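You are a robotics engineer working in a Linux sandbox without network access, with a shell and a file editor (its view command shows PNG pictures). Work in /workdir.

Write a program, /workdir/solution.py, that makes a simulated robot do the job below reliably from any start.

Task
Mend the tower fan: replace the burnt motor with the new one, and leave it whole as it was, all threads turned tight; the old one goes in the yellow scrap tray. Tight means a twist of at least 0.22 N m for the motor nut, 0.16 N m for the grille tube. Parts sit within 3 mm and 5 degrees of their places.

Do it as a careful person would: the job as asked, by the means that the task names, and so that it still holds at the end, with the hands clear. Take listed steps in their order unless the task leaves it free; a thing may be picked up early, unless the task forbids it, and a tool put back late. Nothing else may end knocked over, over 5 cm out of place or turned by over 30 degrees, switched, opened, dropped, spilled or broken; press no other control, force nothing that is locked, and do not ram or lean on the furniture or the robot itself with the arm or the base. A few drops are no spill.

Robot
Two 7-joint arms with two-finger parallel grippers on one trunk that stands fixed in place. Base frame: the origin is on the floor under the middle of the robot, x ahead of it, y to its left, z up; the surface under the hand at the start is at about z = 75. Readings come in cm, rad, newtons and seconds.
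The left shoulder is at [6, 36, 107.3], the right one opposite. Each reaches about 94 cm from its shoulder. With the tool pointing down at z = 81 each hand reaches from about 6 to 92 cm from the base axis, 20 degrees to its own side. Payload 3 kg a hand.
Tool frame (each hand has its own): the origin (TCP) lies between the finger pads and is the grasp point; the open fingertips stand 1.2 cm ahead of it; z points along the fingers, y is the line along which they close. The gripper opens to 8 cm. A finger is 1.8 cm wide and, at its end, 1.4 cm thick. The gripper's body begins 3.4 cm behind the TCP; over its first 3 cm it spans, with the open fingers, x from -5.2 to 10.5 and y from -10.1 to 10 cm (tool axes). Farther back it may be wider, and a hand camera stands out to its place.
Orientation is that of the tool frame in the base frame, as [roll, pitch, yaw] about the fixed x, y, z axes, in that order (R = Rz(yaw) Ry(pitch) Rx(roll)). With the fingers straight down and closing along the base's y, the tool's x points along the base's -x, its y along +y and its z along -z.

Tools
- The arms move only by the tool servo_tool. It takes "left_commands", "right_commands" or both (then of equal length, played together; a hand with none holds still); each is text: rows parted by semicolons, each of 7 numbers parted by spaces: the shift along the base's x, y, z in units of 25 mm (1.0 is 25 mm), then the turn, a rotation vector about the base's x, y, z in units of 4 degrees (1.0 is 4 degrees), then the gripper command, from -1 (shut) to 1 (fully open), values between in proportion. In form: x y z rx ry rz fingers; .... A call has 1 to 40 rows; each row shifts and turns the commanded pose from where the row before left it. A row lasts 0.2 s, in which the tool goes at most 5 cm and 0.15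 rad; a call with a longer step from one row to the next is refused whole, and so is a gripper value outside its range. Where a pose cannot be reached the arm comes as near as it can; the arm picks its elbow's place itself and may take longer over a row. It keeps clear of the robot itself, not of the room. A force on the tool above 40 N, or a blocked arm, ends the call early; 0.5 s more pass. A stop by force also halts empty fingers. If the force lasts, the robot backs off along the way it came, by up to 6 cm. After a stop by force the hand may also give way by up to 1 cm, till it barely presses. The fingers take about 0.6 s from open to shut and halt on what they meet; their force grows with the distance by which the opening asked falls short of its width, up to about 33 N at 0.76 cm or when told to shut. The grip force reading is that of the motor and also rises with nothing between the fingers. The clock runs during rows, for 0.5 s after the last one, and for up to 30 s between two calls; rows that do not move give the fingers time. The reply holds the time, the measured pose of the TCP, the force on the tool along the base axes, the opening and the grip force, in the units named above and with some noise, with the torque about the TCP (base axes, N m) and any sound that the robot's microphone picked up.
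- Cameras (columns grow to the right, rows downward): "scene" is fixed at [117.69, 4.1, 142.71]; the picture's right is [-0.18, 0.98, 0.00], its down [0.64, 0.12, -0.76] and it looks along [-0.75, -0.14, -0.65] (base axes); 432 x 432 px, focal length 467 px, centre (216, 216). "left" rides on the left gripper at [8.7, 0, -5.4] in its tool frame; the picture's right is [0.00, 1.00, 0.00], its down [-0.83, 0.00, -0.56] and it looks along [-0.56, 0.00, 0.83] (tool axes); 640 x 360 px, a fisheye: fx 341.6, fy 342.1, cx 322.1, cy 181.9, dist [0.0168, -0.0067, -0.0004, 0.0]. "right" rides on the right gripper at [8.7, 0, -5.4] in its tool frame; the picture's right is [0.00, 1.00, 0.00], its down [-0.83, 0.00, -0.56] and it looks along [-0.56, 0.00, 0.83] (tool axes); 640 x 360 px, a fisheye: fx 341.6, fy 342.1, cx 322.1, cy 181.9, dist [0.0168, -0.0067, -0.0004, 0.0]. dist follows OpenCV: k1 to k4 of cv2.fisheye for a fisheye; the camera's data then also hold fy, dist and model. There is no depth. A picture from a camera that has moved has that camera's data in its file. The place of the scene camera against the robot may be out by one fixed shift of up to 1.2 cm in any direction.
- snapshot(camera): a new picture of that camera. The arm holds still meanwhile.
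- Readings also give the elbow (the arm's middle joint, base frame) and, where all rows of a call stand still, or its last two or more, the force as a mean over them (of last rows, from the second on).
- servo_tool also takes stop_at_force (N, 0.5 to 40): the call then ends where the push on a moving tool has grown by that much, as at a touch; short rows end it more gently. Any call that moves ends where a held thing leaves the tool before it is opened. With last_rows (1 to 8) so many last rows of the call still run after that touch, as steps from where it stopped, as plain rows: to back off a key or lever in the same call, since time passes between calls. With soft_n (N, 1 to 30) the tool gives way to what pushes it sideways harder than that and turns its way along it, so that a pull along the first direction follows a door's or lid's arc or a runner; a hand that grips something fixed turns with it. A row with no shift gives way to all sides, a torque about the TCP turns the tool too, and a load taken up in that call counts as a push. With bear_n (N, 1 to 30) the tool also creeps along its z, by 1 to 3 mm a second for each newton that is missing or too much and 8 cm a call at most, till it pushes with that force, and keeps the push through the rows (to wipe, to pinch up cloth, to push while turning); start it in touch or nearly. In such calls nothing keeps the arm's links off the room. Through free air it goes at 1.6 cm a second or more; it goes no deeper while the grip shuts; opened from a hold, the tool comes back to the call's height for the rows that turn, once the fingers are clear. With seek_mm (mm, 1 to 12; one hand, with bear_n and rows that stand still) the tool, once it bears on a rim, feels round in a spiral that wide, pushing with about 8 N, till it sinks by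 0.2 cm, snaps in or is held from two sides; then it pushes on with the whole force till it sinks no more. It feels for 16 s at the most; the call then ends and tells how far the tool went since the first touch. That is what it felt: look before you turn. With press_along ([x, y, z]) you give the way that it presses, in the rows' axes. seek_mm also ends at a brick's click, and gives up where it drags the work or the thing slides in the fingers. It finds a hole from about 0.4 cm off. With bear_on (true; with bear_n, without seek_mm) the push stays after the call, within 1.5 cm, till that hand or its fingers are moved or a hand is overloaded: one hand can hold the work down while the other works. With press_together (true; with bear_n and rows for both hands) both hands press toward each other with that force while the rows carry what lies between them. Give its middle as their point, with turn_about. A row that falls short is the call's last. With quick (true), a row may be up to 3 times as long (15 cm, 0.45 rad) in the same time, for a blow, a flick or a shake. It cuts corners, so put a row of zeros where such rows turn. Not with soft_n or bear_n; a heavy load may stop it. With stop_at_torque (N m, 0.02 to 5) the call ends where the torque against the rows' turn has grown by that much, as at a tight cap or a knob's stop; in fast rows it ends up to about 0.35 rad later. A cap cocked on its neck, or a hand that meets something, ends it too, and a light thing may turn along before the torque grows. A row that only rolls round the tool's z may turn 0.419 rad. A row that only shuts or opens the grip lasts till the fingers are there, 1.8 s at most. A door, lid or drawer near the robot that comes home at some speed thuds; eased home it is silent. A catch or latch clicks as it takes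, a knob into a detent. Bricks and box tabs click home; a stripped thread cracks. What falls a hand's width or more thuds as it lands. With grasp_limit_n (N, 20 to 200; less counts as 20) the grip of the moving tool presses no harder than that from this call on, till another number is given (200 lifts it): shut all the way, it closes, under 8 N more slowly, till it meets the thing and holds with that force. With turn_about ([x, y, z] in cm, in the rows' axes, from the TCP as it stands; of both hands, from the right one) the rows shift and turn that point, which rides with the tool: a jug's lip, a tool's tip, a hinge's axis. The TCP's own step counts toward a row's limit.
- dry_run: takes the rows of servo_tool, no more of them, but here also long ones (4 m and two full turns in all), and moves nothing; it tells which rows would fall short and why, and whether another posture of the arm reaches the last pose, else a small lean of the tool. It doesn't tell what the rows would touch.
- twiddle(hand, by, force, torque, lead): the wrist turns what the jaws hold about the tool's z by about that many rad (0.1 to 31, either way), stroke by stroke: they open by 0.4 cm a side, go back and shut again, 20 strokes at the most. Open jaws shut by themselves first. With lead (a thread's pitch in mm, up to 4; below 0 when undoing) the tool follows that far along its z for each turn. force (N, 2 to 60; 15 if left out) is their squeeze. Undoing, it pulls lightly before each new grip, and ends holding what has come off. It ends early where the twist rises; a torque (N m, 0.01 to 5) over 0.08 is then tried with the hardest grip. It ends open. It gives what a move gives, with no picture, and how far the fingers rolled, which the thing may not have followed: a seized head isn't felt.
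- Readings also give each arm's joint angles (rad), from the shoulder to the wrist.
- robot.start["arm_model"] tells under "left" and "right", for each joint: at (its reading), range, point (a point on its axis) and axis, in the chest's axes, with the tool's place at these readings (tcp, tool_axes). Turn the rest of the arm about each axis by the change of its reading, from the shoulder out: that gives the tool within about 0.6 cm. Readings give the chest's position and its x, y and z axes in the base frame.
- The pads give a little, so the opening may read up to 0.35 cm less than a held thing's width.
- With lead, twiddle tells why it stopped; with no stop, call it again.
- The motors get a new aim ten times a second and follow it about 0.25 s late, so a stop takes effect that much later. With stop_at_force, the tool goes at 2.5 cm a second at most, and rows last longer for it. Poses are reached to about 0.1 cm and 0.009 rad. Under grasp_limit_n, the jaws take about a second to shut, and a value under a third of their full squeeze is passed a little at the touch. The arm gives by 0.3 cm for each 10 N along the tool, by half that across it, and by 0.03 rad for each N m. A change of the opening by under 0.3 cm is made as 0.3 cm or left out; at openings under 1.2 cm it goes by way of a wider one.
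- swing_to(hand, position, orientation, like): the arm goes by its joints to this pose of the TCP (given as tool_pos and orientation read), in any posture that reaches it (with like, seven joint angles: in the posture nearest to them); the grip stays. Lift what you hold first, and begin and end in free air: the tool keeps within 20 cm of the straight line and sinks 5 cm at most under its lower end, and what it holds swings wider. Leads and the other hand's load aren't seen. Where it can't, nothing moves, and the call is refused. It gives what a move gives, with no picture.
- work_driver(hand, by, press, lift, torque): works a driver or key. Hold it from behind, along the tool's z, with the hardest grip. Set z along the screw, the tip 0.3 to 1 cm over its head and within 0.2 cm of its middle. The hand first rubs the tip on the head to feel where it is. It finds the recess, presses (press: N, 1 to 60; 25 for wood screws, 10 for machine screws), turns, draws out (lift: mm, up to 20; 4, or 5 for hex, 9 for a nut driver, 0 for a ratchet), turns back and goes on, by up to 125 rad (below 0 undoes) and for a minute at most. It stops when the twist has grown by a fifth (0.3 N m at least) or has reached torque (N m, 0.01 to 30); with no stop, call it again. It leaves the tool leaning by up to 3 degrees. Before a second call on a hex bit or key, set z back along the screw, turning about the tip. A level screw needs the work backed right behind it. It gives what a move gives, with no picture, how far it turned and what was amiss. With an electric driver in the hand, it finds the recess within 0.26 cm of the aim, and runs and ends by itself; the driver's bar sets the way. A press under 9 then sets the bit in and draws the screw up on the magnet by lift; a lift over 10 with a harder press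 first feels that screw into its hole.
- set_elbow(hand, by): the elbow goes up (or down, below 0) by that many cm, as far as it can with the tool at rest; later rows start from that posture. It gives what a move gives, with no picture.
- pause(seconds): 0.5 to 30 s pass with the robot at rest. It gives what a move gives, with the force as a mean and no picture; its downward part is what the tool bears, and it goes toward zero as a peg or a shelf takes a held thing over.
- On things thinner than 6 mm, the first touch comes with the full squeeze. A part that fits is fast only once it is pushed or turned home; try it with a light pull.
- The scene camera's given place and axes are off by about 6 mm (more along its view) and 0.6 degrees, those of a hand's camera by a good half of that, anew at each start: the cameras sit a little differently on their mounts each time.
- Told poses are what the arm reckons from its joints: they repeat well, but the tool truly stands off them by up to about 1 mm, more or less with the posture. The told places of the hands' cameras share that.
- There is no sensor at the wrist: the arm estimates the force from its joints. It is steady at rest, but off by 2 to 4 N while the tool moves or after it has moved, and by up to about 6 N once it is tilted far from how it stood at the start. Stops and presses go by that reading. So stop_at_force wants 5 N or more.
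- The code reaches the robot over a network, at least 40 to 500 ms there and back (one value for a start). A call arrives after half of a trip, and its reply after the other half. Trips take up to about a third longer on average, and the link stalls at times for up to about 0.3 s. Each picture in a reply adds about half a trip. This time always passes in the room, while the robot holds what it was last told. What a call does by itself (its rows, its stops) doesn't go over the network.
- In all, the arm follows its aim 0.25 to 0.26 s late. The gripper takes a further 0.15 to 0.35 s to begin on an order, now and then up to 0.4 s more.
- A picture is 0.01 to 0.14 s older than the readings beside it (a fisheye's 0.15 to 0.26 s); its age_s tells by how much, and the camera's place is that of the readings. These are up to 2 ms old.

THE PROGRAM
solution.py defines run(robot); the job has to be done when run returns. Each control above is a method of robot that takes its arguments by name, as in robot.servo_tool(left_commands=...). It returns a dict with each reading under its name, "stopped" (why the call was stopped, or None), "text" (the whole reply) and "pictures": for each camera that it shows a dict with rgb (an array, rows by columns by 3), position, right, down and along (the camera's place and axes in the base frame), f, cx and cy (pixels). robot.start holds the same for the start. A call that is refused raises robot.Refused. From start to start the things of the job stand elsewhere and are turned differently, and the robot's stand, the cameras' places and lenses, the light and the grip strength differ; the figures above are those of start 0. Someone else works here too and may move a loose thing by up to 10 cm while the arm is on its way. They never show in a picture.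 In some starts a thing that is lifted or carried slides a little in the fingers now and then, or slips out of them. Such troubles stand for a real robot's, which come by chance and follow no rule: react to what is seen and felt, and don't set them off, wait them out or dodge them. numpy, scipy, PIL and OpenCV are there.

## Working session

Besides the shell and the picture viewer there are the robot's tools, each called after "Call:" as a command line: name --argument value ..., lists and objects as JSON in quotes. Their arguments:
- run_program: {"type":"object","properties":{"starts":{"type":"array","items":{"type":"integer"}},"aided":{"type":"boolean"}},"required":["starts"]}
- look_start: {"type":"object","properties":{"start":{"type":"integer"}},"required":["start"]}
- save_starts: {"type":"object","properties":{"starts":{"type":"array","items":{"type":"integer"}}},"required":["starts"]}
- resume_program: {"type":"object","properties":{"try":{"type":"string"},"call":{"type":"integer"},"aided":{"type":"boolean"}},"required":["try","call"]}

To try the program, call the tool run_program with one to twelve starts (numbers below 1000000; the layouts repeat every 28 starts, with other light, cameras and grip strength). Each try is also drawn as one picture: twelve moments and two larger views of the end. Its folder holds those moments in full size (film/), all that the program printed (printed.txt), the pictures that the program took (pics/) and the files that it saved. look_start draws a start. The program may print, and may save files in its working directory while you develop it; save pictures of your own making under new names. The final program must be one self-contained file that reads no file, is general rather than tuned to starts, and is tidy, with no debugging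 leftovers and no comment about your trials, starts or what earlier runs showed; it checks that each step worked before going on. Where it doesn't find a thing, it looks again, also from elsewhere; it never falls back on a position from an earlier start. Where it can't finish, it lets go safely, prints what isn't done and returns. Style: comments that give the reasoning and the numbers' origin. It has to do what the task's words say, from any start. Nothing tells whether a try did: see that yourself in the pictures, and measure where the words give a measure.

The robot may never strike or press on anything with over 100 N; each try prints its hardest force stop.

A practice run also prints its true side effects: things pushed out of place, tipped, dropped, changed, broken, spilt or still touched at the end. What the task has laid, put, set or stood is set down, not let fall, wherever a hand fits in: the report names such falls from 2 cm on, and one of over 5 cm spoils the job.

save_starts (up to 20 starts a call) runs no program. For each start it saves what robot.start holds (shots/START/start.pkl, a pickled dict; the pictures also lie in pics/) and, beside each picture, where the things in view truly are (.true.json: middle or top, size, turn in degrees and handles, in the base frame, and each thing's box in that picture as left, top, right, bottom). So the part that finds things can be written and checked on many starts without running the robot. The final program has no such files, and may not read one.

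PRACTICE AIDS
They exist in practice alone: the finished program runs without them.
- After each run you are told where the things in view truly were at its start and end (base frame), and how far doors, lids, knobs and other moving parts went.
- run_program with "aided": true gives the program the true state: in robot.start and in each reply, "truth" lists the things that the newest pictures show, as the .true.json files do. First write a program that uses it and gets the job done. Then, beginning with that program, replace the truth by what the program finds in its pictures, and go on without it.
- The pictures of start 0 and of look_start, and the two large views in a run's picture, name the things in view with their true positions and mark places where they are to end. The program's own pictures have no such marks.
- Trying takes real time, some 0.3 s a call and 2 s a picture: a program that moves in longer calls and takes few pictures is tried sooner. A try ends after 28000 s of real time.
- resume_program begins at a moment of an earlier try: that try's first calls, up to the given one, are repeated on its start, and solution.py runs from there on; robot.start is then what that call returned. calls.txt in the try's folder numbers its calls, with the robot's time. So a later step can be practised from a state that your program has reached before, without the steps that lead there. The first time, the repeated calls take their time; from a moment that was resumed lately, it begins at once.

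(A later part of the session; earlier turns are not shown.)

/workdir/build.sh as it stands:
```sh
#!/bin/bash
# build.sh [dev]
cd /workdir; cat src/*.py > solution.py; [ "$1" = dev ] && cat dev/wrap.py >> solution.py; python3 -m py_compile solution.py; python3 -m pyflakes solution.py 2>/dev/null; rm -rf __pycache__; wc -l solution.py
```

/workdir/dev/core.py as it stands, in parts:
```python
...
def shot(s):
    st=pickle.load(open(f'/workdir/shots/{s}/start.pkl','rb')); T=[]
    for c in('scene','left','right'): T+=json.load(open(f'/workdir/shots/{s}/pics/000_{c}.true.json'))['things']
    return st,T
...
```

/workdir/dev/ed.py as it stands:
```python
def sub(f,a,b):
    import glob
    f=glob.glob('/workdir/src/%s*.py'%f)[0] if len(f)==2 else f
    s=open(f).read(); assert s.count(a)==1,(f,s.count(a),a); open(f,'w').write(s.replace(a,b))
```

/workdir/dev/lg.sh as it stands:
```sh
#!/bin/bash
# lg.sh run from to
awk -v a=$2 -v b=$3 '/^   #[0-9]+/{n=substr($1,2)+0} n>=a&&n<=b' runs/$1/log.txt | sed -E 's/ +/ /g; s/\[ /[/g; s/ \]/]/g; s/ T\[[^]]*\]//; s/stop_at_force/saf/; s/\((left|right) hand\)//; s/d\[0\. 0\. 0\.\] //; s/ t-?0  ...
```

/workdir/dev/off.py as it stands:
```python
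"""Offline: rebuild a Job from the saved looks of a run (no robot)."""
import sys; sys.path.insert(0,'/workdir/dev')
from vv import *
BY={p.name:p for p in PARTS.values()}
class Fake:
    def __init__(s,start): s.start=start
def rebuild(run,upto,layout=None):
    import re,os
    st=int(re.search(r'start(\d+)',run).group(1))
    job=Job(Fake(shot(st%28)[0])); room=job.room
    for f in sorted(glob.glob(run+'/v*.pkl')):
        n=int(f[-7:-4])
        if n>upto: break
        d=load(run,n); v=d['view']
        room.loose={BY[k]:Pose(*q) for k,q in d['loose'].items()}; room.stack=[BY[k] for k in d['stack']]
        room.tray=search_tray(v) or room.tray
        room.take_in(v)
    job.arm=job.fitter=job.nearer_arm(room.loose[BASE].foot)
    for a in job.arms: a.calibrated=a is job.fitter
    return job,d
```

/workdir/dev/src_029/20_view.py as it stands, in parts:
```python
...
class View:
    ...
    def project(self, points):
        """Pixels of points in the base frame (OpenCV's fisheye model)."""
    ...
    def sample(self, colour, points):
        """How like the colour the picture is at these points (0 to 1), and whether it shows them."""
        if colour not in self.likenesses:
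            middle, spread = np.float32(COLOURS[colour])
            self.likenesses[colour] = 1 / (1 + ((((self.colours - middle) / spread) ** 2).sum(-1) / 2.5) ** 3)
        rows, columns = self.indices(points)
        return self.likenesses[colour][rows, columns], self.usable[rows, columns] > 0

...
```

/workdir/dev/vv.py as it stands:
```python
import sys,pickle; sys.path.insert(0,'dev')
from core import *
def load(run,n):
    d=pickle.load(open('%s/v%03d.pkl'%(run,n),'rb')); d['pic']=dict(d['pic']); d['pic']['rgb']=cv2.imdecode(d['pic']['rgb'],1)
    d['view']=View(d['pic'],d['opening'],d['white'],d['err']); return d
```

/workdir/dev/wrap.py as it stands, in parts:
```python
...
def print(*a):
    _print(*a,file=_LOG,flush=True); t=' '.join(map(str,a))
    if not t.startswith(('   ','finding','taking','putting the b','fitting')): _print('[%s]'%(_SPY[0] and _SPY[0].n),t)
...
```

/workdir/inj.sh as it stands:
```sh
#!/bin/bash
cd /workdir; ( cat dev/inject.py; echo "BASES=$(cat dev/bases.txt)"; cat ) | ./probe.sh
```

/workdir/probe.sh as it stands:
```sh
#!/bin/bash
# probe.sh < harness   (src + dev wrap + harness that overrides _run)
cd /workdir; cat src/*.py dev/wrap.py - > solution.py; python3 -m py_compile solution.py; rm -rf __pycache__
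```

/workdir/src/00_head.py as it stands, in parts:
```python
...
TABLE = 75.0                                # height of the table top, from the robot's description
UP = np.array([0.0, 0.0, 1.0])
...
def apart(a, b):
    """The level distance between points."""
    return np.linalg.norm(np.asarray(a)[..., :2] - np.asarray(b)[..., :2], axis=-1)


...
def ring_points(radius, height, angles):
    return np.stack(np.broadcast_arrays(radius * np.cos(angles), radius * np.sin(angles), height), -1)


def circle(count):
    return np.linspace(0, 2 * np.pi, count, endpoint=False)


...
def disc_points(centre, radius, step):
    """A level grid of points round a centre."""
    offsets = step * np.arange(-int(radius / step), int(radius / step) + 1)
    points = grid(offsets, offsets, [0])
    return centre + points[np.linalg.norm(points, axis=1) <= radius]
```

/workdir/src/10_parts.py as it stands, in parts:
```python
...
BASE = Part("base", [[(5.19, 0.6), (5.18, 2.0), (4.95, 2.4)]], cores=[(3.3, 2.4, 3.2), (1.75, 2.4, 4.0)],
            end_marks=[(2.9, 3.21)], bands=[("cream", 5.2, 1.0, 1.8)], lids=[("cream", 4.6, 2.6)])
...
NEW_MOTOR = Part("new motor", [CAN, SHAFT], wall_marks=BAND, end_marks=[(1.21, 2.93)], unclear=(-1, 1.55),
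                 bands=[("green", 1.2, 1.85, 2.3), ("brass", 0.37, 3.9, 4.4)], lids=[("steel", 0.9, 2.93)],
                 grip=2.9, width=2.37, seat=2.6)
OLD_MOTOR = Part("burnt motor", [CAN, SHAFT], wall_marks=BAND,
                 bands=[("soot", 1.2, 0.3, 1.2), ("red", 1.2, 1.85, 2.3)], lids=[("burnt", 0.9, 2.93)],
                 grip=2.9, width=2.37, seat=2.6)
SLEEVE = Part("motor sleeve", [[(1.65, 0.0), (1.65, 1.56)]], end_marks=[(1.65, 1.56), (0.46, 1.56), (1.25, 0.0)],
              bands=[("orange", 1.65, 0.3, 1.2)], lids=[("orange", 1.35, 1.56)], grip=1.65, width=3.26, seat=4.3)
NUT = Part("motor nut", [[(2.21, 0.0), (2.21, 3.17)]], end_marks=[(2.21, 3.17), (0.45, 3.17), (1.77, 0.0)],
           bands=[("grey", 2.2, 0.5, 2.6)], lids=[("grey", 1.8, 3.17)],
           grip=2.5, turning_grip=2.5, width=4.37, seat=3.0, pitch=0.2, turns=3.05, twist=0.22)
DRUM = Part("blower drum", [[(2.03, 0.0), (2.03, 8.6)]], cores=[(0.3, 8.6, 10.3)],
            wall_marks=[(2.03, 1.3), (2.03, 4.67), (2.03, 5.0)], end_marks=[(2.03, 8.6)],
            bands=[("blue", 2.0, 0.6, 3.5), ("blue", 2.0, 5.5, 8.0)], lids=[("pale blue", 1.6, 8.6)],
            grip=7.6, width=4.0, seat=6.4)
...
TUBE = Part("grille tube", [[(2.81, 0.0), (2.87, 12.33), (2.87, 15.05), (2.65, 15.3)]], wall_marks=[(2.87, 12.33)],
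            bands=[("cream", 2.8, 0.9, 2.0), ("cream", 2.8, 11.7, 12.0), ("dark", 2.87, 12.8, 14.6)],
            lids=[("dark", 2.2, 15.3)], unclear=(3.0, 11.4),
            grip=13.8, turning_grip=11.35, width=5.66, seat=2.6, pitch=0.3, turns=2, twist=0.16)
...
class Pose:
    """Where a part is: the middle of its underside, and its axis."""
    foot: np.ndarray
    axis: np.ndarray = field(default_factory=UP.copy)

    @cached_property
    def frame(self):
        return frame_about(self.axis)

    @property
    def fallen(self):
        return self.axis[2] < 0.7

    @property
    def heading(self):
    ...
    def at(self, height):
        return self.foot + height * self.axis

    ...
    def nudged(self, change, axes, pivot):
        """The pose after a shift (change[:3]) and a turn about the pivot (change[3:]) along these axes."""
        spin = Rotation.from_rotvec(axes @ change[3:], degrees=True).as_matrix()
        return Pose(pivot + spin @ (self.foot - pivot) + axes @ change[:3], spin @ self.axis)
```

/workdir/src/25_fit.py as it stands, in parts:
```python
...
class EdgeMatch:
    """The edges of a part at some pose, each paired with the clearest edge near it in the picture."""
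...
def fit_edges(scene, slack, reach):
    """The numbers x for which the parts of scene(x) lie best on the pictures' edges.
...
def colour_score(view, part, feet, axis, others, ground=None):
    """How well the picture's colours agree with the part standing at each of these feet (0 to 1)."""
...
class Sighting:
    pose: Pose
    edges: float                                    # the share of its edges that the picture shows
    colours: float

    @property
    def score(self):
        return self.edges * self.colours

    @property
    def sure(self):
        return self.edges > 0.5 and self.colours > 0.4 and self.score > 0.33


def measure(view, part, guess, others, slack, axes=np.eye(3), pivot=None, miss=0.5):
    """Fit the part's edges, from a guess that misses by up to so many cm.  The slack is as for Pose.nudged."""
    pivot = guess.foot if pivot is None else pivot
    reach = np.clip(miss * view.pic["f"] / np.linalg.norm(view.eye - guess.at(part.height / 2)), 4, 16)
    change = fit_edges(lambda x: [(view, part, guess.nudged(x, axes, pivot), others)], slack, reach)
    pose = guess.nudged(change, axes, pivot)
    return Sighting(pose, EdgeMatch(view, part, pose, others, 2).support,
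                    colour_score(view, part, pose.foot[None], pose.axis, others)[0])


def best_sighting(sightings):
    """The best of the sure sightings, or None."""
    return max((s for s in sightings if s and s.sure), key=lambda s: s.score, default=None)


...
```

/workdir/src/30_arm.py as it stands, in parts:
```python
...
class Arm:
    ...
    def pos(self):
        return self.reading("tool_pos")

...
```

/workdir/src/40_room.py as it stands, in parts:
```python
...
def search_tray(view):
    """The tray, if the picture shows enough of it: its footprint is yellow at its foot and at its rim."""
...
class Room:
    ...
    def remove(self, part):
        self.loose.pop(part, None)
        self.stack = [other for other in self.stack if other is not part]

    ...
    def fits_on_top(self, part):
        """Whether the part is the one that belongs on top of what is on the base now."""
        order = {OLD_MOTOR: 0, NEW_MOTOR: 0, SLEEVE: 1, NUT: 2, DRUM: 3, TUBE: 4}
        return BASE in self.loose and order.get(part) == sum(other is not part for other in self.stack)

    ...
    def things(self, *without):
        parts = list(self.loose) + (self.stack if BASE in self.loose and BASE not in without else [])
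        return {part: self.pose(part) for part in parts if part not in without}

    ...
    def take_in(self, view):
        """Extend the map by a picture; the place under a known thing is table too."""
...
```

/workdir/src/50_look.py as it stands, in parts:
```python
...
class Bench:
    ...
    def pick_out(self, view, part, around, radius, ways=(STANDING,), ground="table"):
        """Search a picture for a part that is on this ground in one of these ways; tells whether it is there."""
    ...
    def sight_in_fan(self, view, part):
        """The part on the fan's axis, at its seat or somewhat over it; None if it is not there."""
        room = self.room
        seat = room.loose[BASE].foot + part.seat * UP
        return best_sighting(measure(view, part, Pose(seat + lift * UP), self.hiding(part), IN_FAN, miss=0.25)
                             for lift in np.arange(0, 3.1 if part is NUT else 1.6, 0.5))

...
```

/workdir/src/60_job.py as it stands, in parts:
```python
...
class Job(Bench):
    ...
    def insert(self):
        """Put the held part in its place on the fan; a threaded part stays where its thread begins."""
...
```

```bash
cd /workdir; cat > dev/t16.py <<'E'
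import sys; sys.path.insert(0,'/workdir/dev')
from off import *
bad=0
for n in range(40):
    start=shot(n)[0]; job=Job(Fake(start)); room=job.room
    middle = np.append(np.mean([arm.pos[:2] for arm in job.arms], axis=0), TABLE) + [12, 0, 0]
    job.arm=job.arms[0]
    for view in [arm.view(start) for arm in job.arms]:
        room.tray = room.tray or search_tray(view)
        for part in (BASE, NEW_MOTOR):
            if part not in room.loose: job.pick_out(view, part, middle, 50)
        room.take_in(view)
    print(n,'T' if room.tray else '-',{p.name[:4]:q.foot[:2].round(1).tolist() for p,q in room.loose.items()},end=' | ' if n%2==0 else '\n')
E
python3 dev/t16.py; ./inj.sh <<'E'
SEED=0
O,N,S,U,D,T=OLD_MOTOR,NEW_MOTOR,SLEEVE,NUT,DRUM,TUBE
DROPS={0:[(O,1,4.5,1.2,0),(N,0,4.5,0,35)],
 21:[(U,1,5.5,1.5,0),(S,0,5,0,45)],
 6:[(N,0,4,0,28),(S,0,4,0,40)],
 12:[(S,1,4.5,1.2,0),(N,0,4,0,28)]}
E
```

```text
0 - {'base': [74.3, -12.9], 'new ': [50.6, 11.9]} | 1 T {'base': [74.4, 5.1], 'new ': [68.3, 20.3]}
2 T {'new ': [64.1, 0.8], 'base': [74.3, 12.6]} | 3 T {'base': [76.9, 12.8], 'new ': [63.1, 12.1]}
4 T {'base': [73.6, 18.1], 'new ': [65.1, 27.4]} | 5 T {'base': [78.1, 14.2], 'new ': [69.2, 2.9]}
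6 T {'base': [74.5, 11.0], 'new ': [60.6, -18.5]} | 7 T {'base': [75.8, 12.3], 'new ': [84.1, 1.8]}
8 T {'base': [78.9, 10.1], 'new ': [61.8, -7.5]} | 9 T {'base': [79.2, 10.2], 'new ': [78.4, -5.8]}
10 T {'base': [66.2, 14.4], 'new ': [88.3, 4.4]} | 11 T {'base': [72.8, 6.3], 'new ': [59.8, -0.3]}
12 T {'base': [74.9, 8.4], 'new ': [65.1, 13.7]} | 13 T {'base': [66.4, 15.8], 'new ': [76.6, 27.2]}
14 T {'base': [62.6, -15.4], 'new ': [52.2, -11.8]} | 15 - {'base': [74.8, -13.9], 'new ': [59.6, -2.8]}
16 T {'base': [77.8, -2.6], 'new ': [77.1, 9.5]} | 17 T {'base': [78.6, 15.6], 'new ': [69.0, -3.8]}
18 T {'base': [73.7, 16.9], 'new ': [64.3, 3.7]} | 19 T {'base': [69.9, 6.1], 'new ': [68.5, -5.8]}
20 T {'base': [82.1, 29.6], 'new ': [75.1, 14.4]} | 21 T {'base': [75.5, 5.6], 'new ': [62.8, -11.1]}
22 T {'base': [77.7, -13.3], 'new ': [46.0, 6.7]} | 23 T {'base': [76.2, 15.5], 'new ': [88.9, 8.9]}
24 T {'base': [79.3, 27.0], 'new ': [66.3, 6.6]} | 25 T {'base': [70.3, 10.6], 'new ': [55.3, 7.7]}
26 T {'base': [73.4, 24.6], 'new ': [84.0, 16.2]} | 27 T {'base': [73.4, 9.2], 'new ': [63.5, 23.1]}
28 - {'base': [74.0, -13.2], 'new ': [50.5, 11.1]} | 29 T {'base': [74.3, 4.4], 'new ': [68.2, 19.9]}
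30 T {'base': [74.7, 11.5], 'new ': [64.7, -0.3]} | 31 T {'base': [76.3, 13.4], 'new ': [62.7, 12.7]}
32 T {'base': [74.3, 18.1], 'new ': [65.9, 27.4]} | 33 T {'base': [77.0, 14.4], 'new ': [68.0, 3.1]}
34 T {'base': [74.1, 10.9], 'new ': [60.1, -18.6]} | 35 T {'base': [76.8, 12.0], 'new ': [85.3, 1.4]}
36 T {'base': [79.1, 10.0], 'new ': [61.9, -7.6]} | 37 T {'base': [79.1, 10.5], 'new ': [78.2, -5.3]}
38 T {'base': [66.2, 15.1], 'new ': [88.0, 5.3]} | 39 T {'base': [72.8, 6.6], 'new ': [59.8, 0.2]}
```

Call:
run_program --starts '[0,21,6,12]' --aided true

```text
start 0: the program ran to its end; ended at 435 s after 195 calls; force stops 0; side effects: none; picture: runs/036_start0/film.png
truly, at the start (base frame, cm): tower fan base middle [74.4, -12.4, 77.0], turned 161.0 degrees; new motor middle [50.3, 11.0, 77.4], turned 161.0 degrees; blower drum middle [74.4, -12.4, 86.5], turned 161.0 degrees; grille tube middle [74.4, -12.4, 84.2], turned 161.0 degrees; top cap middle [74.4, -12.4, 91.5], turned 161.0 degrees; yellow scrap tray top [45.3, -7.2, 75.4], turned -153.0 degrees; tower fan leaflet middle [61.6, -33.8, 88.3], turned 173.0 degrees
truly, at the end (base frame, cm): tower fan base middle [74.6, -12.7, 77.0], turned 163.0 degrees; new motor middle [50.3, 11.0, 77.4], turned 161.0 degrees; motor sleeve middle [58.0, -1.9, 75.8], turned -152.0 degrees; blower drum middle [38.1, 6.1, 80.1], turned -164.0 degrees; motor nut middle [62.1, -12.1, 76.6], turned 20.0 degrees; grille tube middle [70.1, 4.0, 81.6], turned -84.0 degrees; top cap middle [70.1, 4.0, 88.9], turned -84.0 degrees; burnt motor middle [74.6, -11.4, 80.4], turned 174.0 degrees; yellow scrap tray top [45.3, -7.2, 75.4], turned -153.0 degrees; tower fan leaflet middle [61.6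, -33.8, 88.3], turned 173.0 degrees; yellow scrap tray middle [45.3, -7.2, 76.7], turned -153.0 degrees
[148] INJECTED drop of burnt motor (1, 4.5, 1.2, 0)
[150] again: it slipped out of the fingers
[194] Not done: putting the burnt motor in the tray, and all that follows it (Unfinished('the burnt motor is nowhere to be seen')).
[195] REAL 584 s, cpu 63 s, calls 195, pics 43

start 21: the program ran to its end; ended at 302 s after 142 calls; force stops 0; side effects: none; picture: runs/036_start21/film.png
truly, at the start (base frame, cm): tower fan base middle [75.6, 5.7, 77.0], turned -139.0 degrees; new motor middle [62.8, -11.2, 77.4], turned 63.0 degrees; blower drum middle [75.6, 5.7, 86.5], turned -139.0 degrees; grille tube middle [75.6, 5.7, 84.2], turned -139.0 degrees; top cap middle [75.6, 5.7, 91.5], turned -139.0 degrees; yellow scrap tray top [74.4, -15.1, 75.4], turned -88.0 degrees; yellow scrap tray middle [74.4, -15.1, 76.7], turned -88.0 degrees
truly, at the end (base frame, cm): tower fan base middle [75.6, 5.9, 77.0], turned -138.0 degrees; new motor middle [62.8, -11.2, 77.4], turned 63.0 degrees; blower drum middle [80.3, 22.0, 80.1], turned -141.0 degrees; motor nut middle [75.7, 4.7, 81.4], turned -7.0 degrees; grille tube middle [66.1, 20.0, 81.6], turned 11.0 degrees; top cap middle [66.1, 20.0, 88.9], turned 11.0 degrees; yellow scrap tray top [74.4, -15.1, 75.4], turned -88.0 degrees
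[116] INJECTED drop of motor nut (1, 5.5, 1.5, 0)
[118] again: it slipped out of the fingers
[141] Not done: taking off the motor nut, and all that follows it (Unfinished('the motor nut is nowhere to be seen')).
[142] REAL 441 s, cpu 33 s, calls 142, pics 30

start 6: the program ran to its end; ended at 543 s after 220 calls; force stops 0; side effects: tf motor on the floor; picture: runs/036_start6/film.png
truly, at the start (base frame, cm): tower fan base middle [75.0, 11.3, 77.0], turned -54.0 degrees; new motor middle [61.0, -18.0, 77.4], turned -4.0 degrees; blower drum middle [75.0, 11.3, 86.5], turned -54.0 degrees; grille tube middle [75.0, 11.3, 84.2], turned -54.0 degrees; top cap middle [75.0, 11.3, 91.5], turned -54.0 degrees; yellow scrap tray top [73.8, -11.4, 75.4], turned 49.0 degrees; yellow scrap tray middle [73.8, -11.4, 76.7], turned 49.0 degrees
truly, at the end (base frame, cm): tower fan base middle [74.9, 11.5, 77.0], turned -52.0 degrees; new motor middle [46.1, -14.7, 1.2], turned -89.0 degrees; motor sleeve middle [62.2, 14.1, 75.8], turned 6.0 degrees; blower drum middle [62.1, 1.8, 80.1], turned -65.0 degrees; motor nut middle [80.2, 32.0, 76.6], turned 179.0 degrees; grille tube middle [66.1, 25.9, 81.6], turned 94.0 degrees; top cap middle [66.1, 25.9, 88.9], turned 94.0 degrees; burnt motor middle [73.6, -11.7, 77.8], turned -68.0 degrees; yellow scrap tray top [73.8, -11.4, 75.4], turned 49.0 degrees
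[181] INJECTED drop of new motor (0, 4, 0, 28)
[183] again: it slipped out of the fingers
[219] Not done: fitting the new motor, and all that follows it (Unfinished('the new motor is nowhere to be seen')).
[220] REAL 681 s, cpu 95 s, calls 220, pics 48

start 12: the program ran to its end; ended at 305 s after 141 calls; force stops 0; side effects: none; picture: runs/036_start12/film.png
truly, at the start (base frame, cm): tower fan base middle [74.6, 8.4, 77.0], turned -57.0 degrees; new motor middle [64.9, 13.6, 77.4], turned -34.0 degrees; blower drum middle [74.6, 8.4, 86.5], turned -57.0 degrees; grille tube middle [74.6, 8.4, 84.2], turned -57.0 degrees; top cap middle [74.6, 8.4, 91.5], turned -57.0 degrees; yellow scrap tray top [54.7, -5.3, 75.4], turned -142.0 degrees; yellow scrap tray middle [54.7, -5.3, 76.7], turned -142.0 degrees
truly, at the end (base frame, cm): tower fan base middle [74.8, 8.1, 77.0], turned -57.0 degrees; new motor middle [64.9, 13.6, 77.4], turned -34.0 degrees; motor sleeve middle [94.8, 32.2, 76.7], turned 26.0 degrees; blower drum middle [52.1, 10.0, 80.1], turned -64.0 degrees; motor nut middle [70.0, -1.9, 76.6], turned 137.0 degrees; grille tube middle [73.9, 26.2, 81.6], turned 88.0 degrees; top cap middle [73.9, 26.2, 88.9], turned 89.0 degrees; burnt motor middle [74.8, 8.1, 80.0], turned -56.0 degrees; yellow scrap tray top [54.7, -5.3, 75.4], turned -142.0 degrees
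[133] INJECTED drop of motor sleeve (1, 4.5, 1.2, 0)
[135] again: it slipped out of the fingers
[139] again: the hand has no room at the motor sleeve
[140] Not done: taking off the motor sleeve, and all that follows it (Unfinished('no hand gets at the motor sleeve')).
[141] REAL 448 s, cpu 12 s, calls 141, pics 26
```

```bash
cd /workdir; dev/lg.sh 036_start0 148 182 200 | grep -v "look\|sight"| cut -c1-200; echo; dev/lg.sh 036_start21 116 136 200 | grep -v "look\|sight" | cut -c1-200; echo; grep -n "left the tool" runs/*/log.txt | cut -c1-230
```

```text
 #148 294s(1) r n5 -> [73.58 -13.2 85.02] y18.7 l-0.1 F[1.9 1.3 -2.8] w3.54 
INJECTED drop of burnt motor (1, 4.5, 1.2, 0)
 truth [('burnt motor', [73.6, -13.2, 81.4], 0)]
 #150 296s(1) r n1 -> [73.6 -13.18 85.07] y18.7 l-0.1 F[1.2 0.6 -0.3] w0.00 
again: it slipped out of the fingers
 #151 296s(1) r n1 -> [73.6 -13.18 85.07] y18.7 l-0.1 F[1.4 0.7 -0.3] w0.00 
 #152 298s(1) r n1 -> [73.58 -13.23 85.02] y18.8 l-0.1 F[1.4 -0.1 -2.1] w4.14 
 #153 299s(1) r n3 d[0. 0. 0.38] -> [73.58 -13.23 85.36] y18.8 l-0.1 F[0.5 -0.2 -3.5] w4.14 
 #154 302s(2) r n13 d[-9.48 -3.16 20.64] -> [64.07 -16.42 106.06] y18.7 l-0.1 F[1.1 0.3 -1.] w4.14 
 #156 310s(4) r n18 d[5.71 1.95 -0.06] t90 -> [69.86 -14.42 106.03] y108.6 l0.1 F[-0.5 -0.8 0.2] w4.14 
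 #158 324s(7) r n34 d[-0.08 -0.05 -0.03] t-180 -> [69.81 -14.39 106.03] y-71.1 l0.2 F[2.3 -1.5 -2.2] w4.14 
 #160 331s(3) r n17 d[11.08 -2.54 -0.03] t85 -> [80.92 -16.94 106.] y13.9 l-0.2 F[0.8 0. -1.9] w4.14 
 #162 336s(3) r n9 d[-6.72 17.28 0.] t14 -> [74.24 0.36 106.05] y28.2 l0.2 F[2.6 -2.4 -1.1] w4.14 
 #164 340s(2) r n9 d[-19.71 -0.44 -0.05] t8 -> [54.52 -0.12 105.97] y36.5 l0.0 F[1.4 -0.8 -1.2] w4.14 
 #166 347s(3) r n9 d[-11.89 -17.54 0.03] t-10 -> [42.66 -17.63 105.98] y26.5 l0.0 F[2.2 0.1 -1.5] w4.14 
 #168 354s(3) r n1 -> [42.67 -17.62 105.99] y26.4 l-0.0 F[2.5 0.5 -1.2] w8.01 
 #169 360s(3) r n23 d[31.93 5.04 -18.29] t-83 -> [74.51 -12.63 87.7] y-55.8 l0.0 F[2.2 0.5 -0.1] w8.01 
 #170 365s(3) r n22 d[0.09 0.05 -6.] -> [74.52 -12.64 81.6] y-55.8 l0.0 F[1.9 0. -0.2] w8.01 saf=6 
 #171 366s(0) r n1 -> [74.52 -12.64 81.61] y-56.3 l0.0 F[2.5 0.6 -0.2] w8.01 saf=8 
 #172 367s(1) r n1 -> [74.57 -12.54 81.81] y-56.3 l-0.1 F[1.2 0.4 2.3] w2.43 
 #173 368s(1) r n1 -> [74.5 -12.54 81.64] y-56.3 l-0.1 F[2.5 0.4 -0.6] w8.01 
 #174 371s(1) r n8 t90 -> [74.57 -12.57 81.68] y33.9 l-0.2 F[0.3 0.7 -1.7] w8.01 saf=8 
 #175 372s(1) r n1 -> [74.62 -12.43 81.82] y33.9 l-0.1 F[1.8 1.9 0.] w2.46 
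 #176 374s(1) r n1 -> [74.62 -12.45 81.83] y33.9 l-0.1 F[0.8 -0.4 -2.8] w8.01 
 #177 376s(2) r n8 t-90 -> [74.59 -12.54 81.66] y-56.3 l0.1 F[1.1 -0.1 -2.] w8.01 saf=8 
 #178 377s(1) r n1 -> [74.58 -12.45 81.89] y-56.2 l-0.2 F[1.9 1.8 2.3] w2.49 
 #179 379s(1) r n1 -> [74.56 -12.46 81.92] y-56.2 l-0.2 F[0.5 -0.1 -2.1] w8.01 
 #180 381s(1) r n8 d[0.04 -0.12 5.78] -> [74.57 -12.67 87.38] y-56.2 l0.0 F[1.2 0.5 -2.7] w8.01 
 #181 386s(3) r n22 d[-10.47 -3.72 18.62] t75 -> [64.15 -16.47 106.06] y18.6 l0.2 F[2.5 1.3 -2.6] w8.01 

 #116 228s(1) l n5 -> [75.71 4.53 86.71] y-23.4 l0.1 F[-1.1 1.4 1.4] w5.52 
INJECTED drop of motor nut (1, 5.5, 1.5, 0)
 truth [('motor nut', [75.7, 4.7, 81.4], 37)]
 #118 229s(1) l n1 -> [75.71 4.55 86.71] y-23.4 l0.1 F[-0.7 0.3 0.1] w0.00 
again: it slipped out of the fingers
 #119 230s(1) l n1 -> [75.71 4.55 86.7] y-23.4 l0.1 F[-0.7 0.1 0.3] w0.00 
 #120 231s(1) l n1 -> [75.71 4.55 86.7] y-23.4 l0.1 F[-0.8 0.1 0.3] w6.14 
 #121 235s(2) l n13 d[-9.07 4.09 19.3] t-1 -> [66.6 8.66 105.99] y-24.4 l0.0 F[0.1 1.4 0.9] w6.14 
 #123 242s(5) l n18 d[5.51 -2.49 0.01] t90 -> [72.12 6.16 106.01] y65.8 l-0.1 F[0. -1.2 -0.1] w6.14 
 #125 243s(1) l n1 -> [72.12 6.16 106.02] y65.8 l-0.1 F[0. -1.1 0.1] w6.14 
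 #126 249s(3) l n25 d[3.36 -0.12 -20.62] t-89 -> [75.44 6.04 85.4] y-23.5 l0.0 F[-0.3 1.3 0.9] w6.14 
 #128 253s(2) l n13 d[-9.17 3.93 20.6] -> [66.19 9.96 105.96] y-23.4 l-0.0 F[0.1 0.9 1.] w6.14 
 #130 260s(4) l n18 d[5.59 -2.36 0.04] t90 -> [71.83 7.68 105.96] y66.6 l0.1 F[0.1 0.1 -0.5] w6.14 
 #132 271s(6) l n34 d[-0.05 -0.08 0.04] t-180 -> [71.84 7.67 105.98] y-113.0 l-0.1 F[0.3 0.4 -0.3] w6.14 
 #134 278s(4) l n21 d[4.7 18.74 0.02] t105 -> [76.54 26.45 105.99] y-8.0 l-0.1 F[-0.6 1.6 0.3] w6.14 
 #136 284s(3) l n10 d[-21.92 0.45 0.01] t-3 -> [54.64 26.94 105.95] y-10.7 l0.1 F[0.3 1.4 0.3] w6.14 

runs/029_start56/log.txt:188:   #147 286s(3) r n20 d[-28.7    5.07   0.88] t77 -> [ 65.88 -10.76  84.04] y41.9 l-0.4 F[ 0.9 -0.3  0.6] T[-0.01  0.06  0.11] w0.00 stopped in row 7 (right hand): the held thing left the tool
runs/032_start90/log.txt:228:   #178 348s(2) l n6 d[0.   0.   3.98] t0 -> [ 60.99 -18.09  83.58] y-14.7 l0.2 F[-0.5 -1.5 -0.1] T[0.19 0.11 0.07] w0.00 stopped in row 6 (left hand): the held thing left the tool
runs/034_start19/log.txt:276:   #216 447s(6) l n26 d[ 0.34 -6.55 -0.02] t-137 -> [62.47 -6.19 78.6 ] y-135.4 l0.3 F[1.6 0.8 0.1] T[-0.05  0.05  0.08] w0.00 stopped in row 19 (left hand): the held thing left the tool
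runs/034_start24/log.txt:57:   #47 111s(4) l n14 d[ 0.  0. 13.] t0 -> [79.27 27.44 98.99] y-7.1 l-0.2 F[ 1.  -0.9  1.8] T[ 0.27  0.21 -0.07] w0.42 stopped in row 6 (left hand): the held thing left the tool
runs/035_start19/log.txt:192:   #150 305s(2) l n14 d[-8.1  -8.3  -2.59] t-9 -> [63.34 -0.51 84.09] y-32.5 l0.3 F[1.6 0.3 0.1] T[0.07 0.15 0.03] w0.00 stopped in row 8 (left hand): the held thing left the tool
```

```bash
cd /workdir; grep -h "^again" runs/0{27,28,29,30,31,32}*/log.txt | sed 's/[0-9.]* cm/X cm/' | sort | uniq -c | sort -rn; ls runs/036_start0/v1[5-9]*.pkl runs/036_start21/v1[2-4]*.pkl | tr '\n' ' '
```

```text
      8 again: the base was not where it was expected
      8 again: the base is not where it was expected
      5 again: the new motor slid in the fingers
      4 again: the blower drum slid in the fingers
      4 again: something is under the new motor
      3 again: the fingers closed to X cm, not on the new motor
      2 again: the new motor has been moved
      2 again: the motor sleeve was not where it was expected
      2 again: the blower drum is not seen in the fingers
      2 again: it slipped out of the fingers
      1 again: the new motor was not where it was expected
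      1 again: the motor nut was not where it was expected
      1 again: the motor nut slid in the fingers
      1 again: the grille tube does not get tight
      1 again: the burnt motor was not where it was expected
      1 again: the burnt motor has been moved
runs/036_start0/v155.pkl runs/036_start0/v157.pkl runs/036_start0/v159.pkl runs/036_start0/v161.pkl runs/036_start0/v163.pkl runs/036_start0/v165.pkl runs/036_start0/v167.pkl runs/036_start0/v182.pkl runs/036_start0/v184.pkl runs/036_start0/v186.pkl runs/036_start0/v188.pkl runs/036_start0/v190.pkl runs/036_start0/v192.pkl runs/036_start0/v194.pkl runs/036_start21/v122.pkl runs/036_start21/v124.pkl runs/036_start21/v127.pkl runs/036_start21/v129.pkl runs/036_start21/v131.pkl runs/036_start21/v133.pkl runs/036_start21/v135.pkl runs/036_start21/v137.pkl runs/036_start21/v139.pkl runs/036_start21/v141.pkl grep: runs/030*/log.txt: No such file or directory
grep: runs/031*/log.txt: No such file or directory
```

```bash
cd /workdir; python3 - <<'E'
import pickle,cv2,numpy as np
ims=[]
for run,ns in (('036_start0',(155,157,159,182,184,186)),('036_start21',(122,124,127,129,131,133))):
    for n in ns:
        d=pickle.load(open(f'runs/{run}/v{n:03d}.pkl','rb')); im=cv2.imdecode(d['pic']['rgb'],1)
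        import sys; sys.path.insert(0,'dev')
        from vv import *
        v=load('runs/'+run,n)['view']; c=v.project(d['loose']['base'][0]+[0,0,4]).astype(int)
        r=50 if n!=127 else 100
        im=cv2.copyMakeBorder(im,r,r,r,r,0)[c[1]:c[1]+2*r,c[0]:c[0]+2*r]
        im=cv2.resize(im,(300,300),interpolation=cv2.INTER_CUBIC); cv2.putText(im,f'{run}:{n}',(3,14),0,.45,(255,255,0))
        ims.append(im); print(run,n,[(t['name'],t['centre'],t.get('tilt')) for t in d['truth'] if t['name'] in('burnt motor','motor nut')])
cv2.imwrite('v/a.png',np.vstack([np.hstack(ims[i:i+6]) for i in (0,6)])[...,::-1])
E
dev/lg.sh 036_start21 124 130 200; dev/lg.sh 034_start24 44 62 200
```

```text
 #124 look 
 sight base [75.48 6.04 75.] e0.93 c0.95 err[-0.12 0.14 0.] tilt0 yaw-138.0
 #125 243s(1) l n1 -> [72.12 6.16 106.02] y65.8 l-0.1 F[0. -1.1 0.1] w6.14 
 #126 249s(3) l n25 d[3.36 -0.12 -20.62] t-89 -> [75.44 6.04 85.4] y-23.5 l0.0 F[-0.3 1.3 0.9] w6.14 
 #127 look 
 sight base [75.45 6.01 75.] e0.90 c0.99 err[-0.15 0.11 0.] tilt0 yaw-138.0
 sight motor nut None e0.28 c0.60 FAILED
 sight base [75.45 6.01 75.] e0.90 c0.99 err[-0.15 0.11 0.] tilt0 yaw-138.0
 #128 253s(2) l n13 d[-9.17 3.93 20.6] -> [66.19 9.96 105.96] y-23.4 l-0.0 F[0.1 0.9 1.] w6.14 
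 #129 look 
 sight base [75.52 6.01 75.] e0.90 c0.93 err[-0.08 0.11 0.] tilt0 yaw-138.0
 #130 260s(4) l n18 d[5.59 -2.36 0.04] t90 -> [71.83 7.68 105.96] y66.6 l0.1 F[0.1 0.1 -0.5] w6.14 
 #44 106s(3) l n1 -> [79.28 27.43 92.07] y-6.6 l-0.2 F[0.6 -1.6 1.5] w5.70 
 #45 108s(5) l n7 d[0. 0. 1.6] -> [79.29 27.44 93.67] y-6.6 l-0.2 F[1.1 -1.9 -0.5] w5.70 saf=15 
 #46 look 
 held grille tube slide 0.00 best other e0.97 c0.89 nominal err[0.18 -0.09 -0.11] tilt0 yaw-30.0
 #47 111s(4) l n14 d[0. 0. 13.] -> [79.27 27.44 98.99] y-7.1 l-0.2 F[1. -0.9 1.8] w0.42 stopped in row 6 : the held thing left the tool
again: it slipped out of the fingers
 #48 112s(1) l n1 -> [79.27 27.44 98.98] y-7.1 l-0.2 F[1. -0.9 1.5] w0.00 
 #49 114s(2) l n1 -> [79.27 27.44 98.98] y-7.1 l-0.2 F[1. -0.9 1.5] w7.45 
 #50 117s(2) l n9 d[-9.94 1.16 7.02] -> [69.31 28.62 106.] y-6.6 l0.1 F[1.4 -0.7 1.3] w7.45 
 #51 look 
 sight base [79.27 27.29 75.] e0.90 c0.96 err[0.17 -0.21 0.] tilt0 yaw-150.0
 #52 118s(1) l n1 -> [69.32 28.61 106.] y-6.6 l0.1 F[1.4 -0.8 1.4] w7.45 
 #53 121s(3) l n10 d[9.95 -1.32 -10.] -> [79.32 27.3 96.05] y-7.1 l-0.0 F[0.4 0.6 1.4] w7.45 
 #54 look 
 sight base [79.21 27.37 75.] e0.97 c0.92 err[0.11 -0.13 0.] tilt0 yaw-150.0
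 sight grille tube [79.23 27.43 78.2] e0.99 c0.96 err[0.13 -0.07 0.] tilt0 yaw-31.0
 #55 123s(1) l n3 d[-0.09 0.13 -0.05] -> [79.24 27.37 95.94] y-6.6 l0.2 F[1.2 -1.2 0.6] w7.45 
 #56 126s(2) l n9 d[-0.01 0.06 -3.94] -> [79.23 27.53 92.05] y-6.6 l0.2 F[0.9 -1.2 1.7] w7.45 saf=8 
 #57 128s(4) l n1 -> [79.17 27.46 92.07] y-6.6 l-0.1 F[1.5 -2.1 0.6] w5.70 
 #58 130s(5) l n7 d[0. 0. 1.6] -> [79.16 27.49 93.64] y-6.6 l-0.1 F[1.3 -0.4 -0.9] w5.70 saf=15 
 #59 look 
 held grille tube slide 0.00 best other e0.91 c0.89 nominal err[0.27 -0.03 -0.14] tilt0 yaw-31.0
 #60 135s(8) l n14 d[0. 0. 13.] -> [79.19 27.49 106.67] y-6.6 l-0.1 F[0.8 -0.7 -0.8] w5.70 
 #61 look 
 held grille tube slide 0.00 best other e0.85 c0.98 nominal err[0.26 -0.06 -0.11] tilt0 yaw-31.0
 #62 140s(11) l n20 d[-3.26 16.5 -16.2] t13 -> [75.94 44.02 90.39] y6.2 l0.0 F[0.6 -0.5 -0.4] w5.70 Traceback (most recent call last):
  File "<stdin>", line 8, in <module>
TypeError: can only concatenate str (not "function") to str
```

View /workdir/v/a.png

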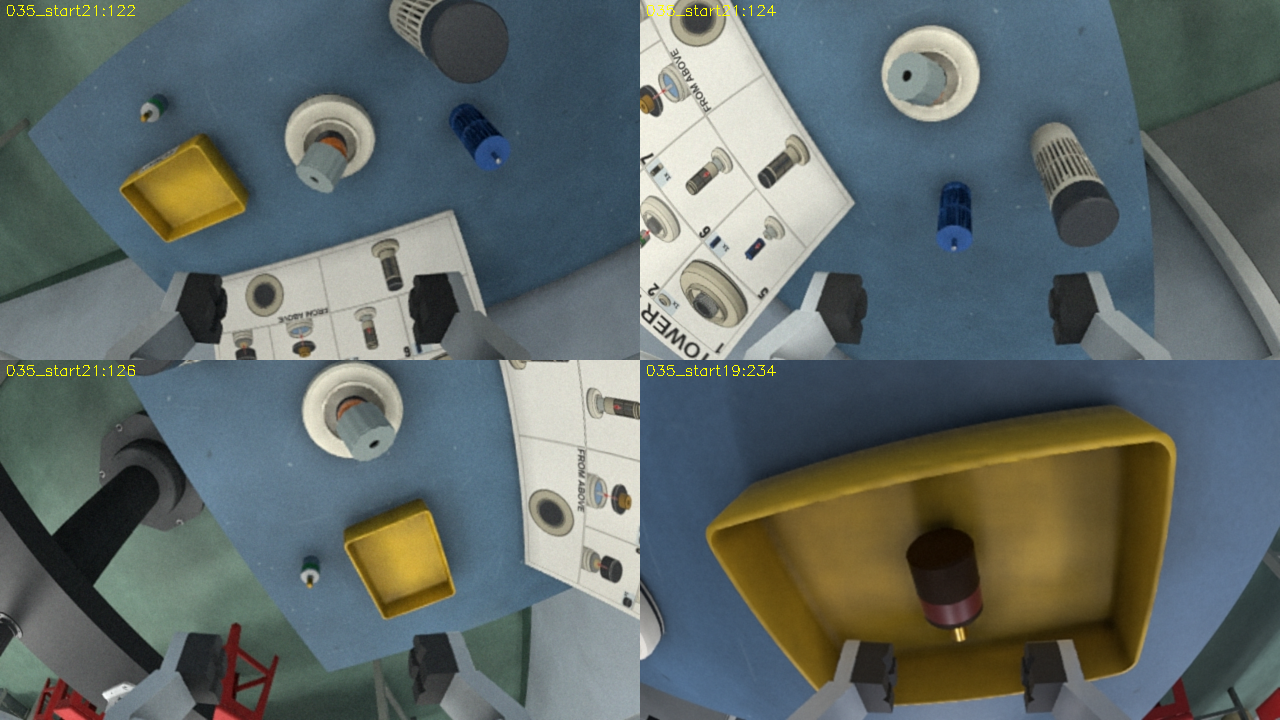

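```bash
cd /workdir; ./build.sh; cat > dev/crop.py <<'E'
"""crop.py cols run:n ... : crops round the base"""
import sys; sys.path.insert(0,'/workdir/dev')
from vv import *
cols=int(sys.argv[1]); ims=[]
for a in sys.argv[2:]:
    name,n=a.split(':'); d=load('runs/'+name,int(n)); v=d['view']; p=d['loose']['base'][0]+[0,0,4]
    c=v.project(p).astype(int); r=int(5.5*340/np.linalg.norm(v.eye-p))
    im=cv2.copyMakeBorder(v.pic['rgb'],r,r,r,r,0)[c[1]:c[1]+2*r,c[0]:c[0]+2*r]
    im=cv2.resize(im,(260,260),interpolation=cv2.INTER_CUBIC); cv2.putText(im,a,(3,14),0,.45,(255,255,0)); ims.append(im)
    print(a,[(t['name'],t['centre'],t.get('tilt')) for t in d['truth'] if t['name'] in('burnt motor','motor nut') and apart(t['centre'],p)<6])
ims+=[ims[0]*0]*(-len(ims)%cols)
cv2.imwrite('/workdir/v/a.png',np.vstack([np.hstack(ims[i:i+cols]) for i in range(0,len(ims),cols)])[...,::-1])
E
python3 dev/crop.py 6 036_start0:{155,157,159,182,184,186} 036_start21:{122,124,127,129,131,133}
```

```text
1769 solution.py
036_start0:155 [('burnt motor', [73.6, -13.2, 81.4], 0)]
036_start0:157 [('burnt motor', [73.6, -13.2, 81.4], 0)]
036_start0:159 [('burnt motor', [73.6, -13.2, 81.4], 0)]
036_start0:182 [('burnt motor', [74.6, -11.4, 80.4], 54)]
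036_start0:184 [('burnt motor', [74.6, -11.4, 80.4], 54)]
036_start0:186 [('burnt motor', [74.6, -11.4, 80.4], 54)]
036_start21:122 [('motor nut', [75.7, 4.7, 81.4], 37)]
036_start21:124 [('motor nut', [75.7, 4.7, 81.4], 37)]
036_start21:127 [('motor nut', [75.7, 4.7, 81.4], 37)]
036_start21:129 [('motor nut', [75.7, 4.7, 81.4], 37)]
036_start21:131 [('motor nut', [75.7, 4.7, 81.4], 37)]
036_start21:133 [('motor nut', [75.7, 4.7, 81.4], 37)]
```

View /workdir/v/a.png

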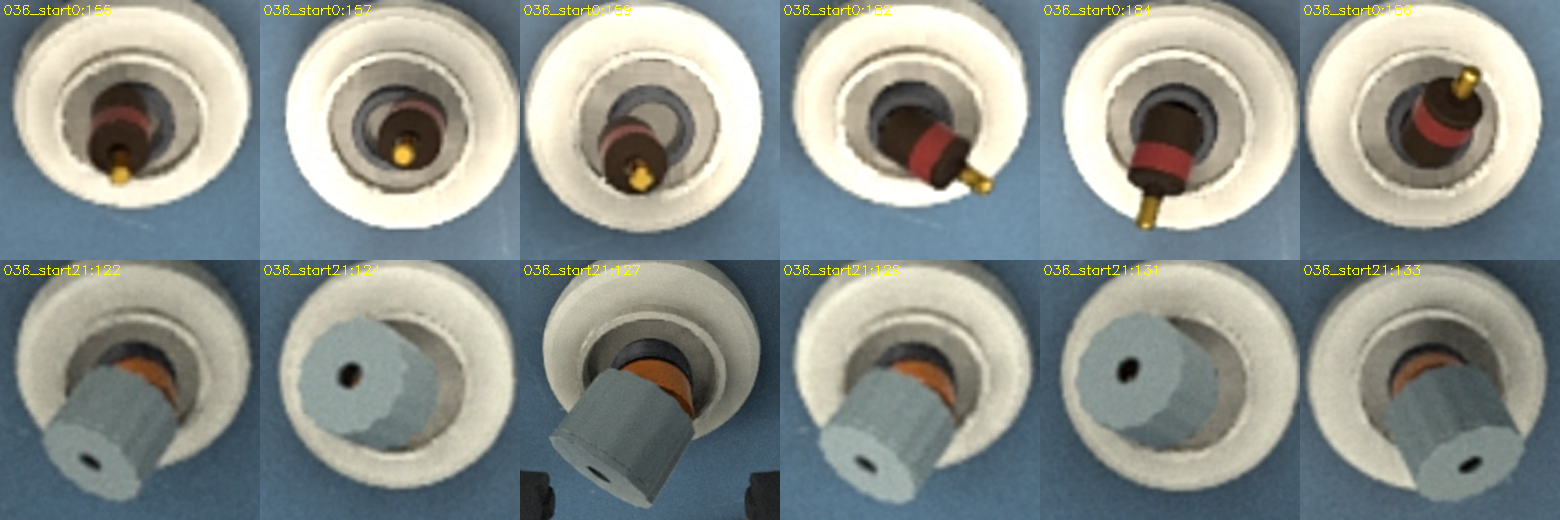

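```bash
cd /workdir; rm -rf dev/src_036; cp -r src dev/src_036; python3 - <<'E'
import sys; sys.path.insert(0,'dev')
from ed import sub
sub('10','''    axis: np.ndarray = field(default_factory=UP.copy)

''','''    axis: np.ndarray = field(default_factory=UP.copy)
    perched: bool = False                           # it has dropped on the fan and rests there anyhow

''')
sub('10','''    @property
    def fallen(self):
        return self.axis[2] < 0.7
''','''    @property
    def tilt(self):
        return np.degrees(np.arccos(np.clip(self.axis[2], -1, 1)))

    @property
    def fallen(self):
        return self.tilt > 45

    @property
    def upset(self):
        return self.fallen or self.perched
''')
sub('10','''        return Pose(pivot + spin @ (self.foot - pivot) + axes @ change[:3], spin @ self.axis)
''','''        return Pose(pivot + spin @ (self.foot - pivot) + axes @ change[:3], spin @ self.axis, self.perched)
''')
open('src/25_fit.py','a').write('''
def search_perched(views, part, centre, others):
    """Look for the part at any slant and height on the fan, which stands at the centre, in several pictures."""
    step = min(part.radius / 2.5, 1.0)
    middles = np.vstack([disc_points(centre + z * UP, BASE.radius + part.height / 2, step)
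                         for z in np.arange(part.radius, 8 + part.height / 2, step)])
    for view in views:
        middles = middles[np.max([view.sample(colour, middles)[0] for colour, *_ in part.bands], axis=0) > 0.2]
    axes = np.vstack([UP] + [ring_points(np.sin(tilt), np.cos(tilt), circle(12)) for tilt in (0.4, 0.8, 1.2, 1.6)])
    scores = np.array([np.mean([colour_score(view, part, middles - part.height / 2 * axis, axis, others)
                                for view in views], axis=0) for axis in axes])
    sightings = []
    for which in np.argsort(-scores.max(1, initial=0))[:12 * bool(len(middles))]:
        middle = middles[scores[which] >= 0.93 * scores[which].max()].mean(0)
        pose = Pose(middle - part.height / 2 * axes[which], axes[which], perched=True)
        for _ in range(2):
            guess, pivot = pose, pose.at(part.height / 2)
            change = fit_edges(lambda x: [(view, part, guess.nudged(x, np.eye(3), pivot), others) for view in views],
                               [0.5] * 3 + [12] * 3, 6)
            pose = guess.nudged(change, np.eye(3), pivot)
        ratings = [rated(view, part, pose, others) for view in views]
        sightings.append(Sighting(pose, *np.mean([(r.edges, r.colours) for r in ratings], axis=0)))
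    return best_sighting(sightings)

''')
sub('25','''def measure(view, part, guess''','''def rated(view, part, pose, others):
    return Sighting(pose, EdgeMatch(view, part, pose, others, 2).support,
                    colour_score(view, part, pose.foot[None], pose.axis, others)[0])


def measure(view, part, guess''')
sub('25','''    pose = guess.nudged(change, axes, pivot)
    return Sighting(pose, EdgeMatch(view, part, pose, others, 2).support,
                    colour_score(view, part, pose.foot[None], pose.axis, others)[0])
''','''    return rated(view, part, guess.nudged(change, axes, pivot), others)
''')
E
./build.sh; cat > dev/t17.py <<'E'
import sys; sys.path.insert(0,'/workdir/dev')
from off import *
for run,ns,part in [('036_start0',(155,157,159),OLD_MOTOR),('036_start0',(182,184,186),OLD_MOTOR),('036_start21',(129,131,133),NUT),('035_start21',(122,124,126),NUT),('035_start19',(198,200,202),NEW_MOTOR),('036_start6',(188,190,192),NEW_MOTOR),('035_start19',(198,200,202),SLEEVE),('035_start19',(198,200,202),NUT),('035_start19',(198,200,202),TUBE),('035_start19',(198,200,202),DRUM)]:
    job,d=rebuild('runs/'+run,ns[-1]); room=job.room; room.remove(part)
    views=[load('runs/'+run,n)['view'] for n in ns]; t0=time.time()
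    s=search_perched(views,part,room.loose[BASE].foot,room.things(part))
    print(run,ns,part.name,'%.1fs'%(time.time()-t0),s and 'e%.2f c%.2f mid %s tilt %.0f head %.0f'%(s.edges,s.colours,s.pose.at(part.height/2),s.pose.tilt,s.pose.heading),[(t['centre'],t.get('tilt')) for t in d['truth'] if t['name']==part.name])
    if room.fits_on_top(part): print('   in fan:',[(lambda s:s and 'e%.2f c%.2f'%(s.edges,s.colours))(job.sight_in_fan(v,part)) for v in views])
E
ls runs/036_start6/v1[89]*; python3 dev/t17.py
```

```text
1805 solution.py
runs/036_start6/v188.pkl
runs/036_start6/v190.pkl
runs/036_start6/v192.pkl
runs/036_start6/v194.pkl
runs/036_start6/v196.pkl
036_start0 (155, 157, 159) burnt motor 2.1s e0.57 c0.61 mid [ 74.44 -12.98  78.82] tilt 38 head 23 [([73.6, -13.2, 81.4], 0)]
   in fan: [None, None, None]
036_start0 (182, 184, 186) burnt motor 3.2s e0.91 c0.88 mid [ 74.54 -11.37  80.34] tilt 56 head 91 [([74.6, -11.4, 80.4], 54)]
   in fan: [None, None, None]
036_start21 (129, 131, 133) motor nut 1.5s e0.91 c0.93 mid [75.65  4.84 81.35] tilt 37 head -81 [([75.7, 4.7, 81.4], 37)]
   in fan: [None, None, None]
035_start21 (122, 124, 126) motor nut 1.5s None [([76.0, 4.6, 81.4], 39)]
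   in fan: [None, None, None]
035_start19 (198, 200, 202) new motor 8.9s e0.60 c0.60 mid [70.73  5.64 78.48] tilt 28 head 157 [([-49.9, 8.9, 1.2], 90)]
   in fan: [None, None, None]
036_start6 (188, 190, 192) new motor 0.2s None [([46.1, -14.7, 1.2], 90)]
   in fan: [None, None, None]
035_start19 (198, 200, 202) motor sleeve 0.1s None [([62.6, 10.7, 75.8], 180)]
035_start19 (198, 200, 202) motor nut 0.7s None [([72.1, 34.0, 76.6], 0)]
035_start19 (198, 200, 202) grille tube 4.5s None [([80.1, 20.2, 81.6], 0)]
035_start19 (198, 200, 202) blower drum 0.1s None [([66.1, 22.1, 80.1], 0)]
```

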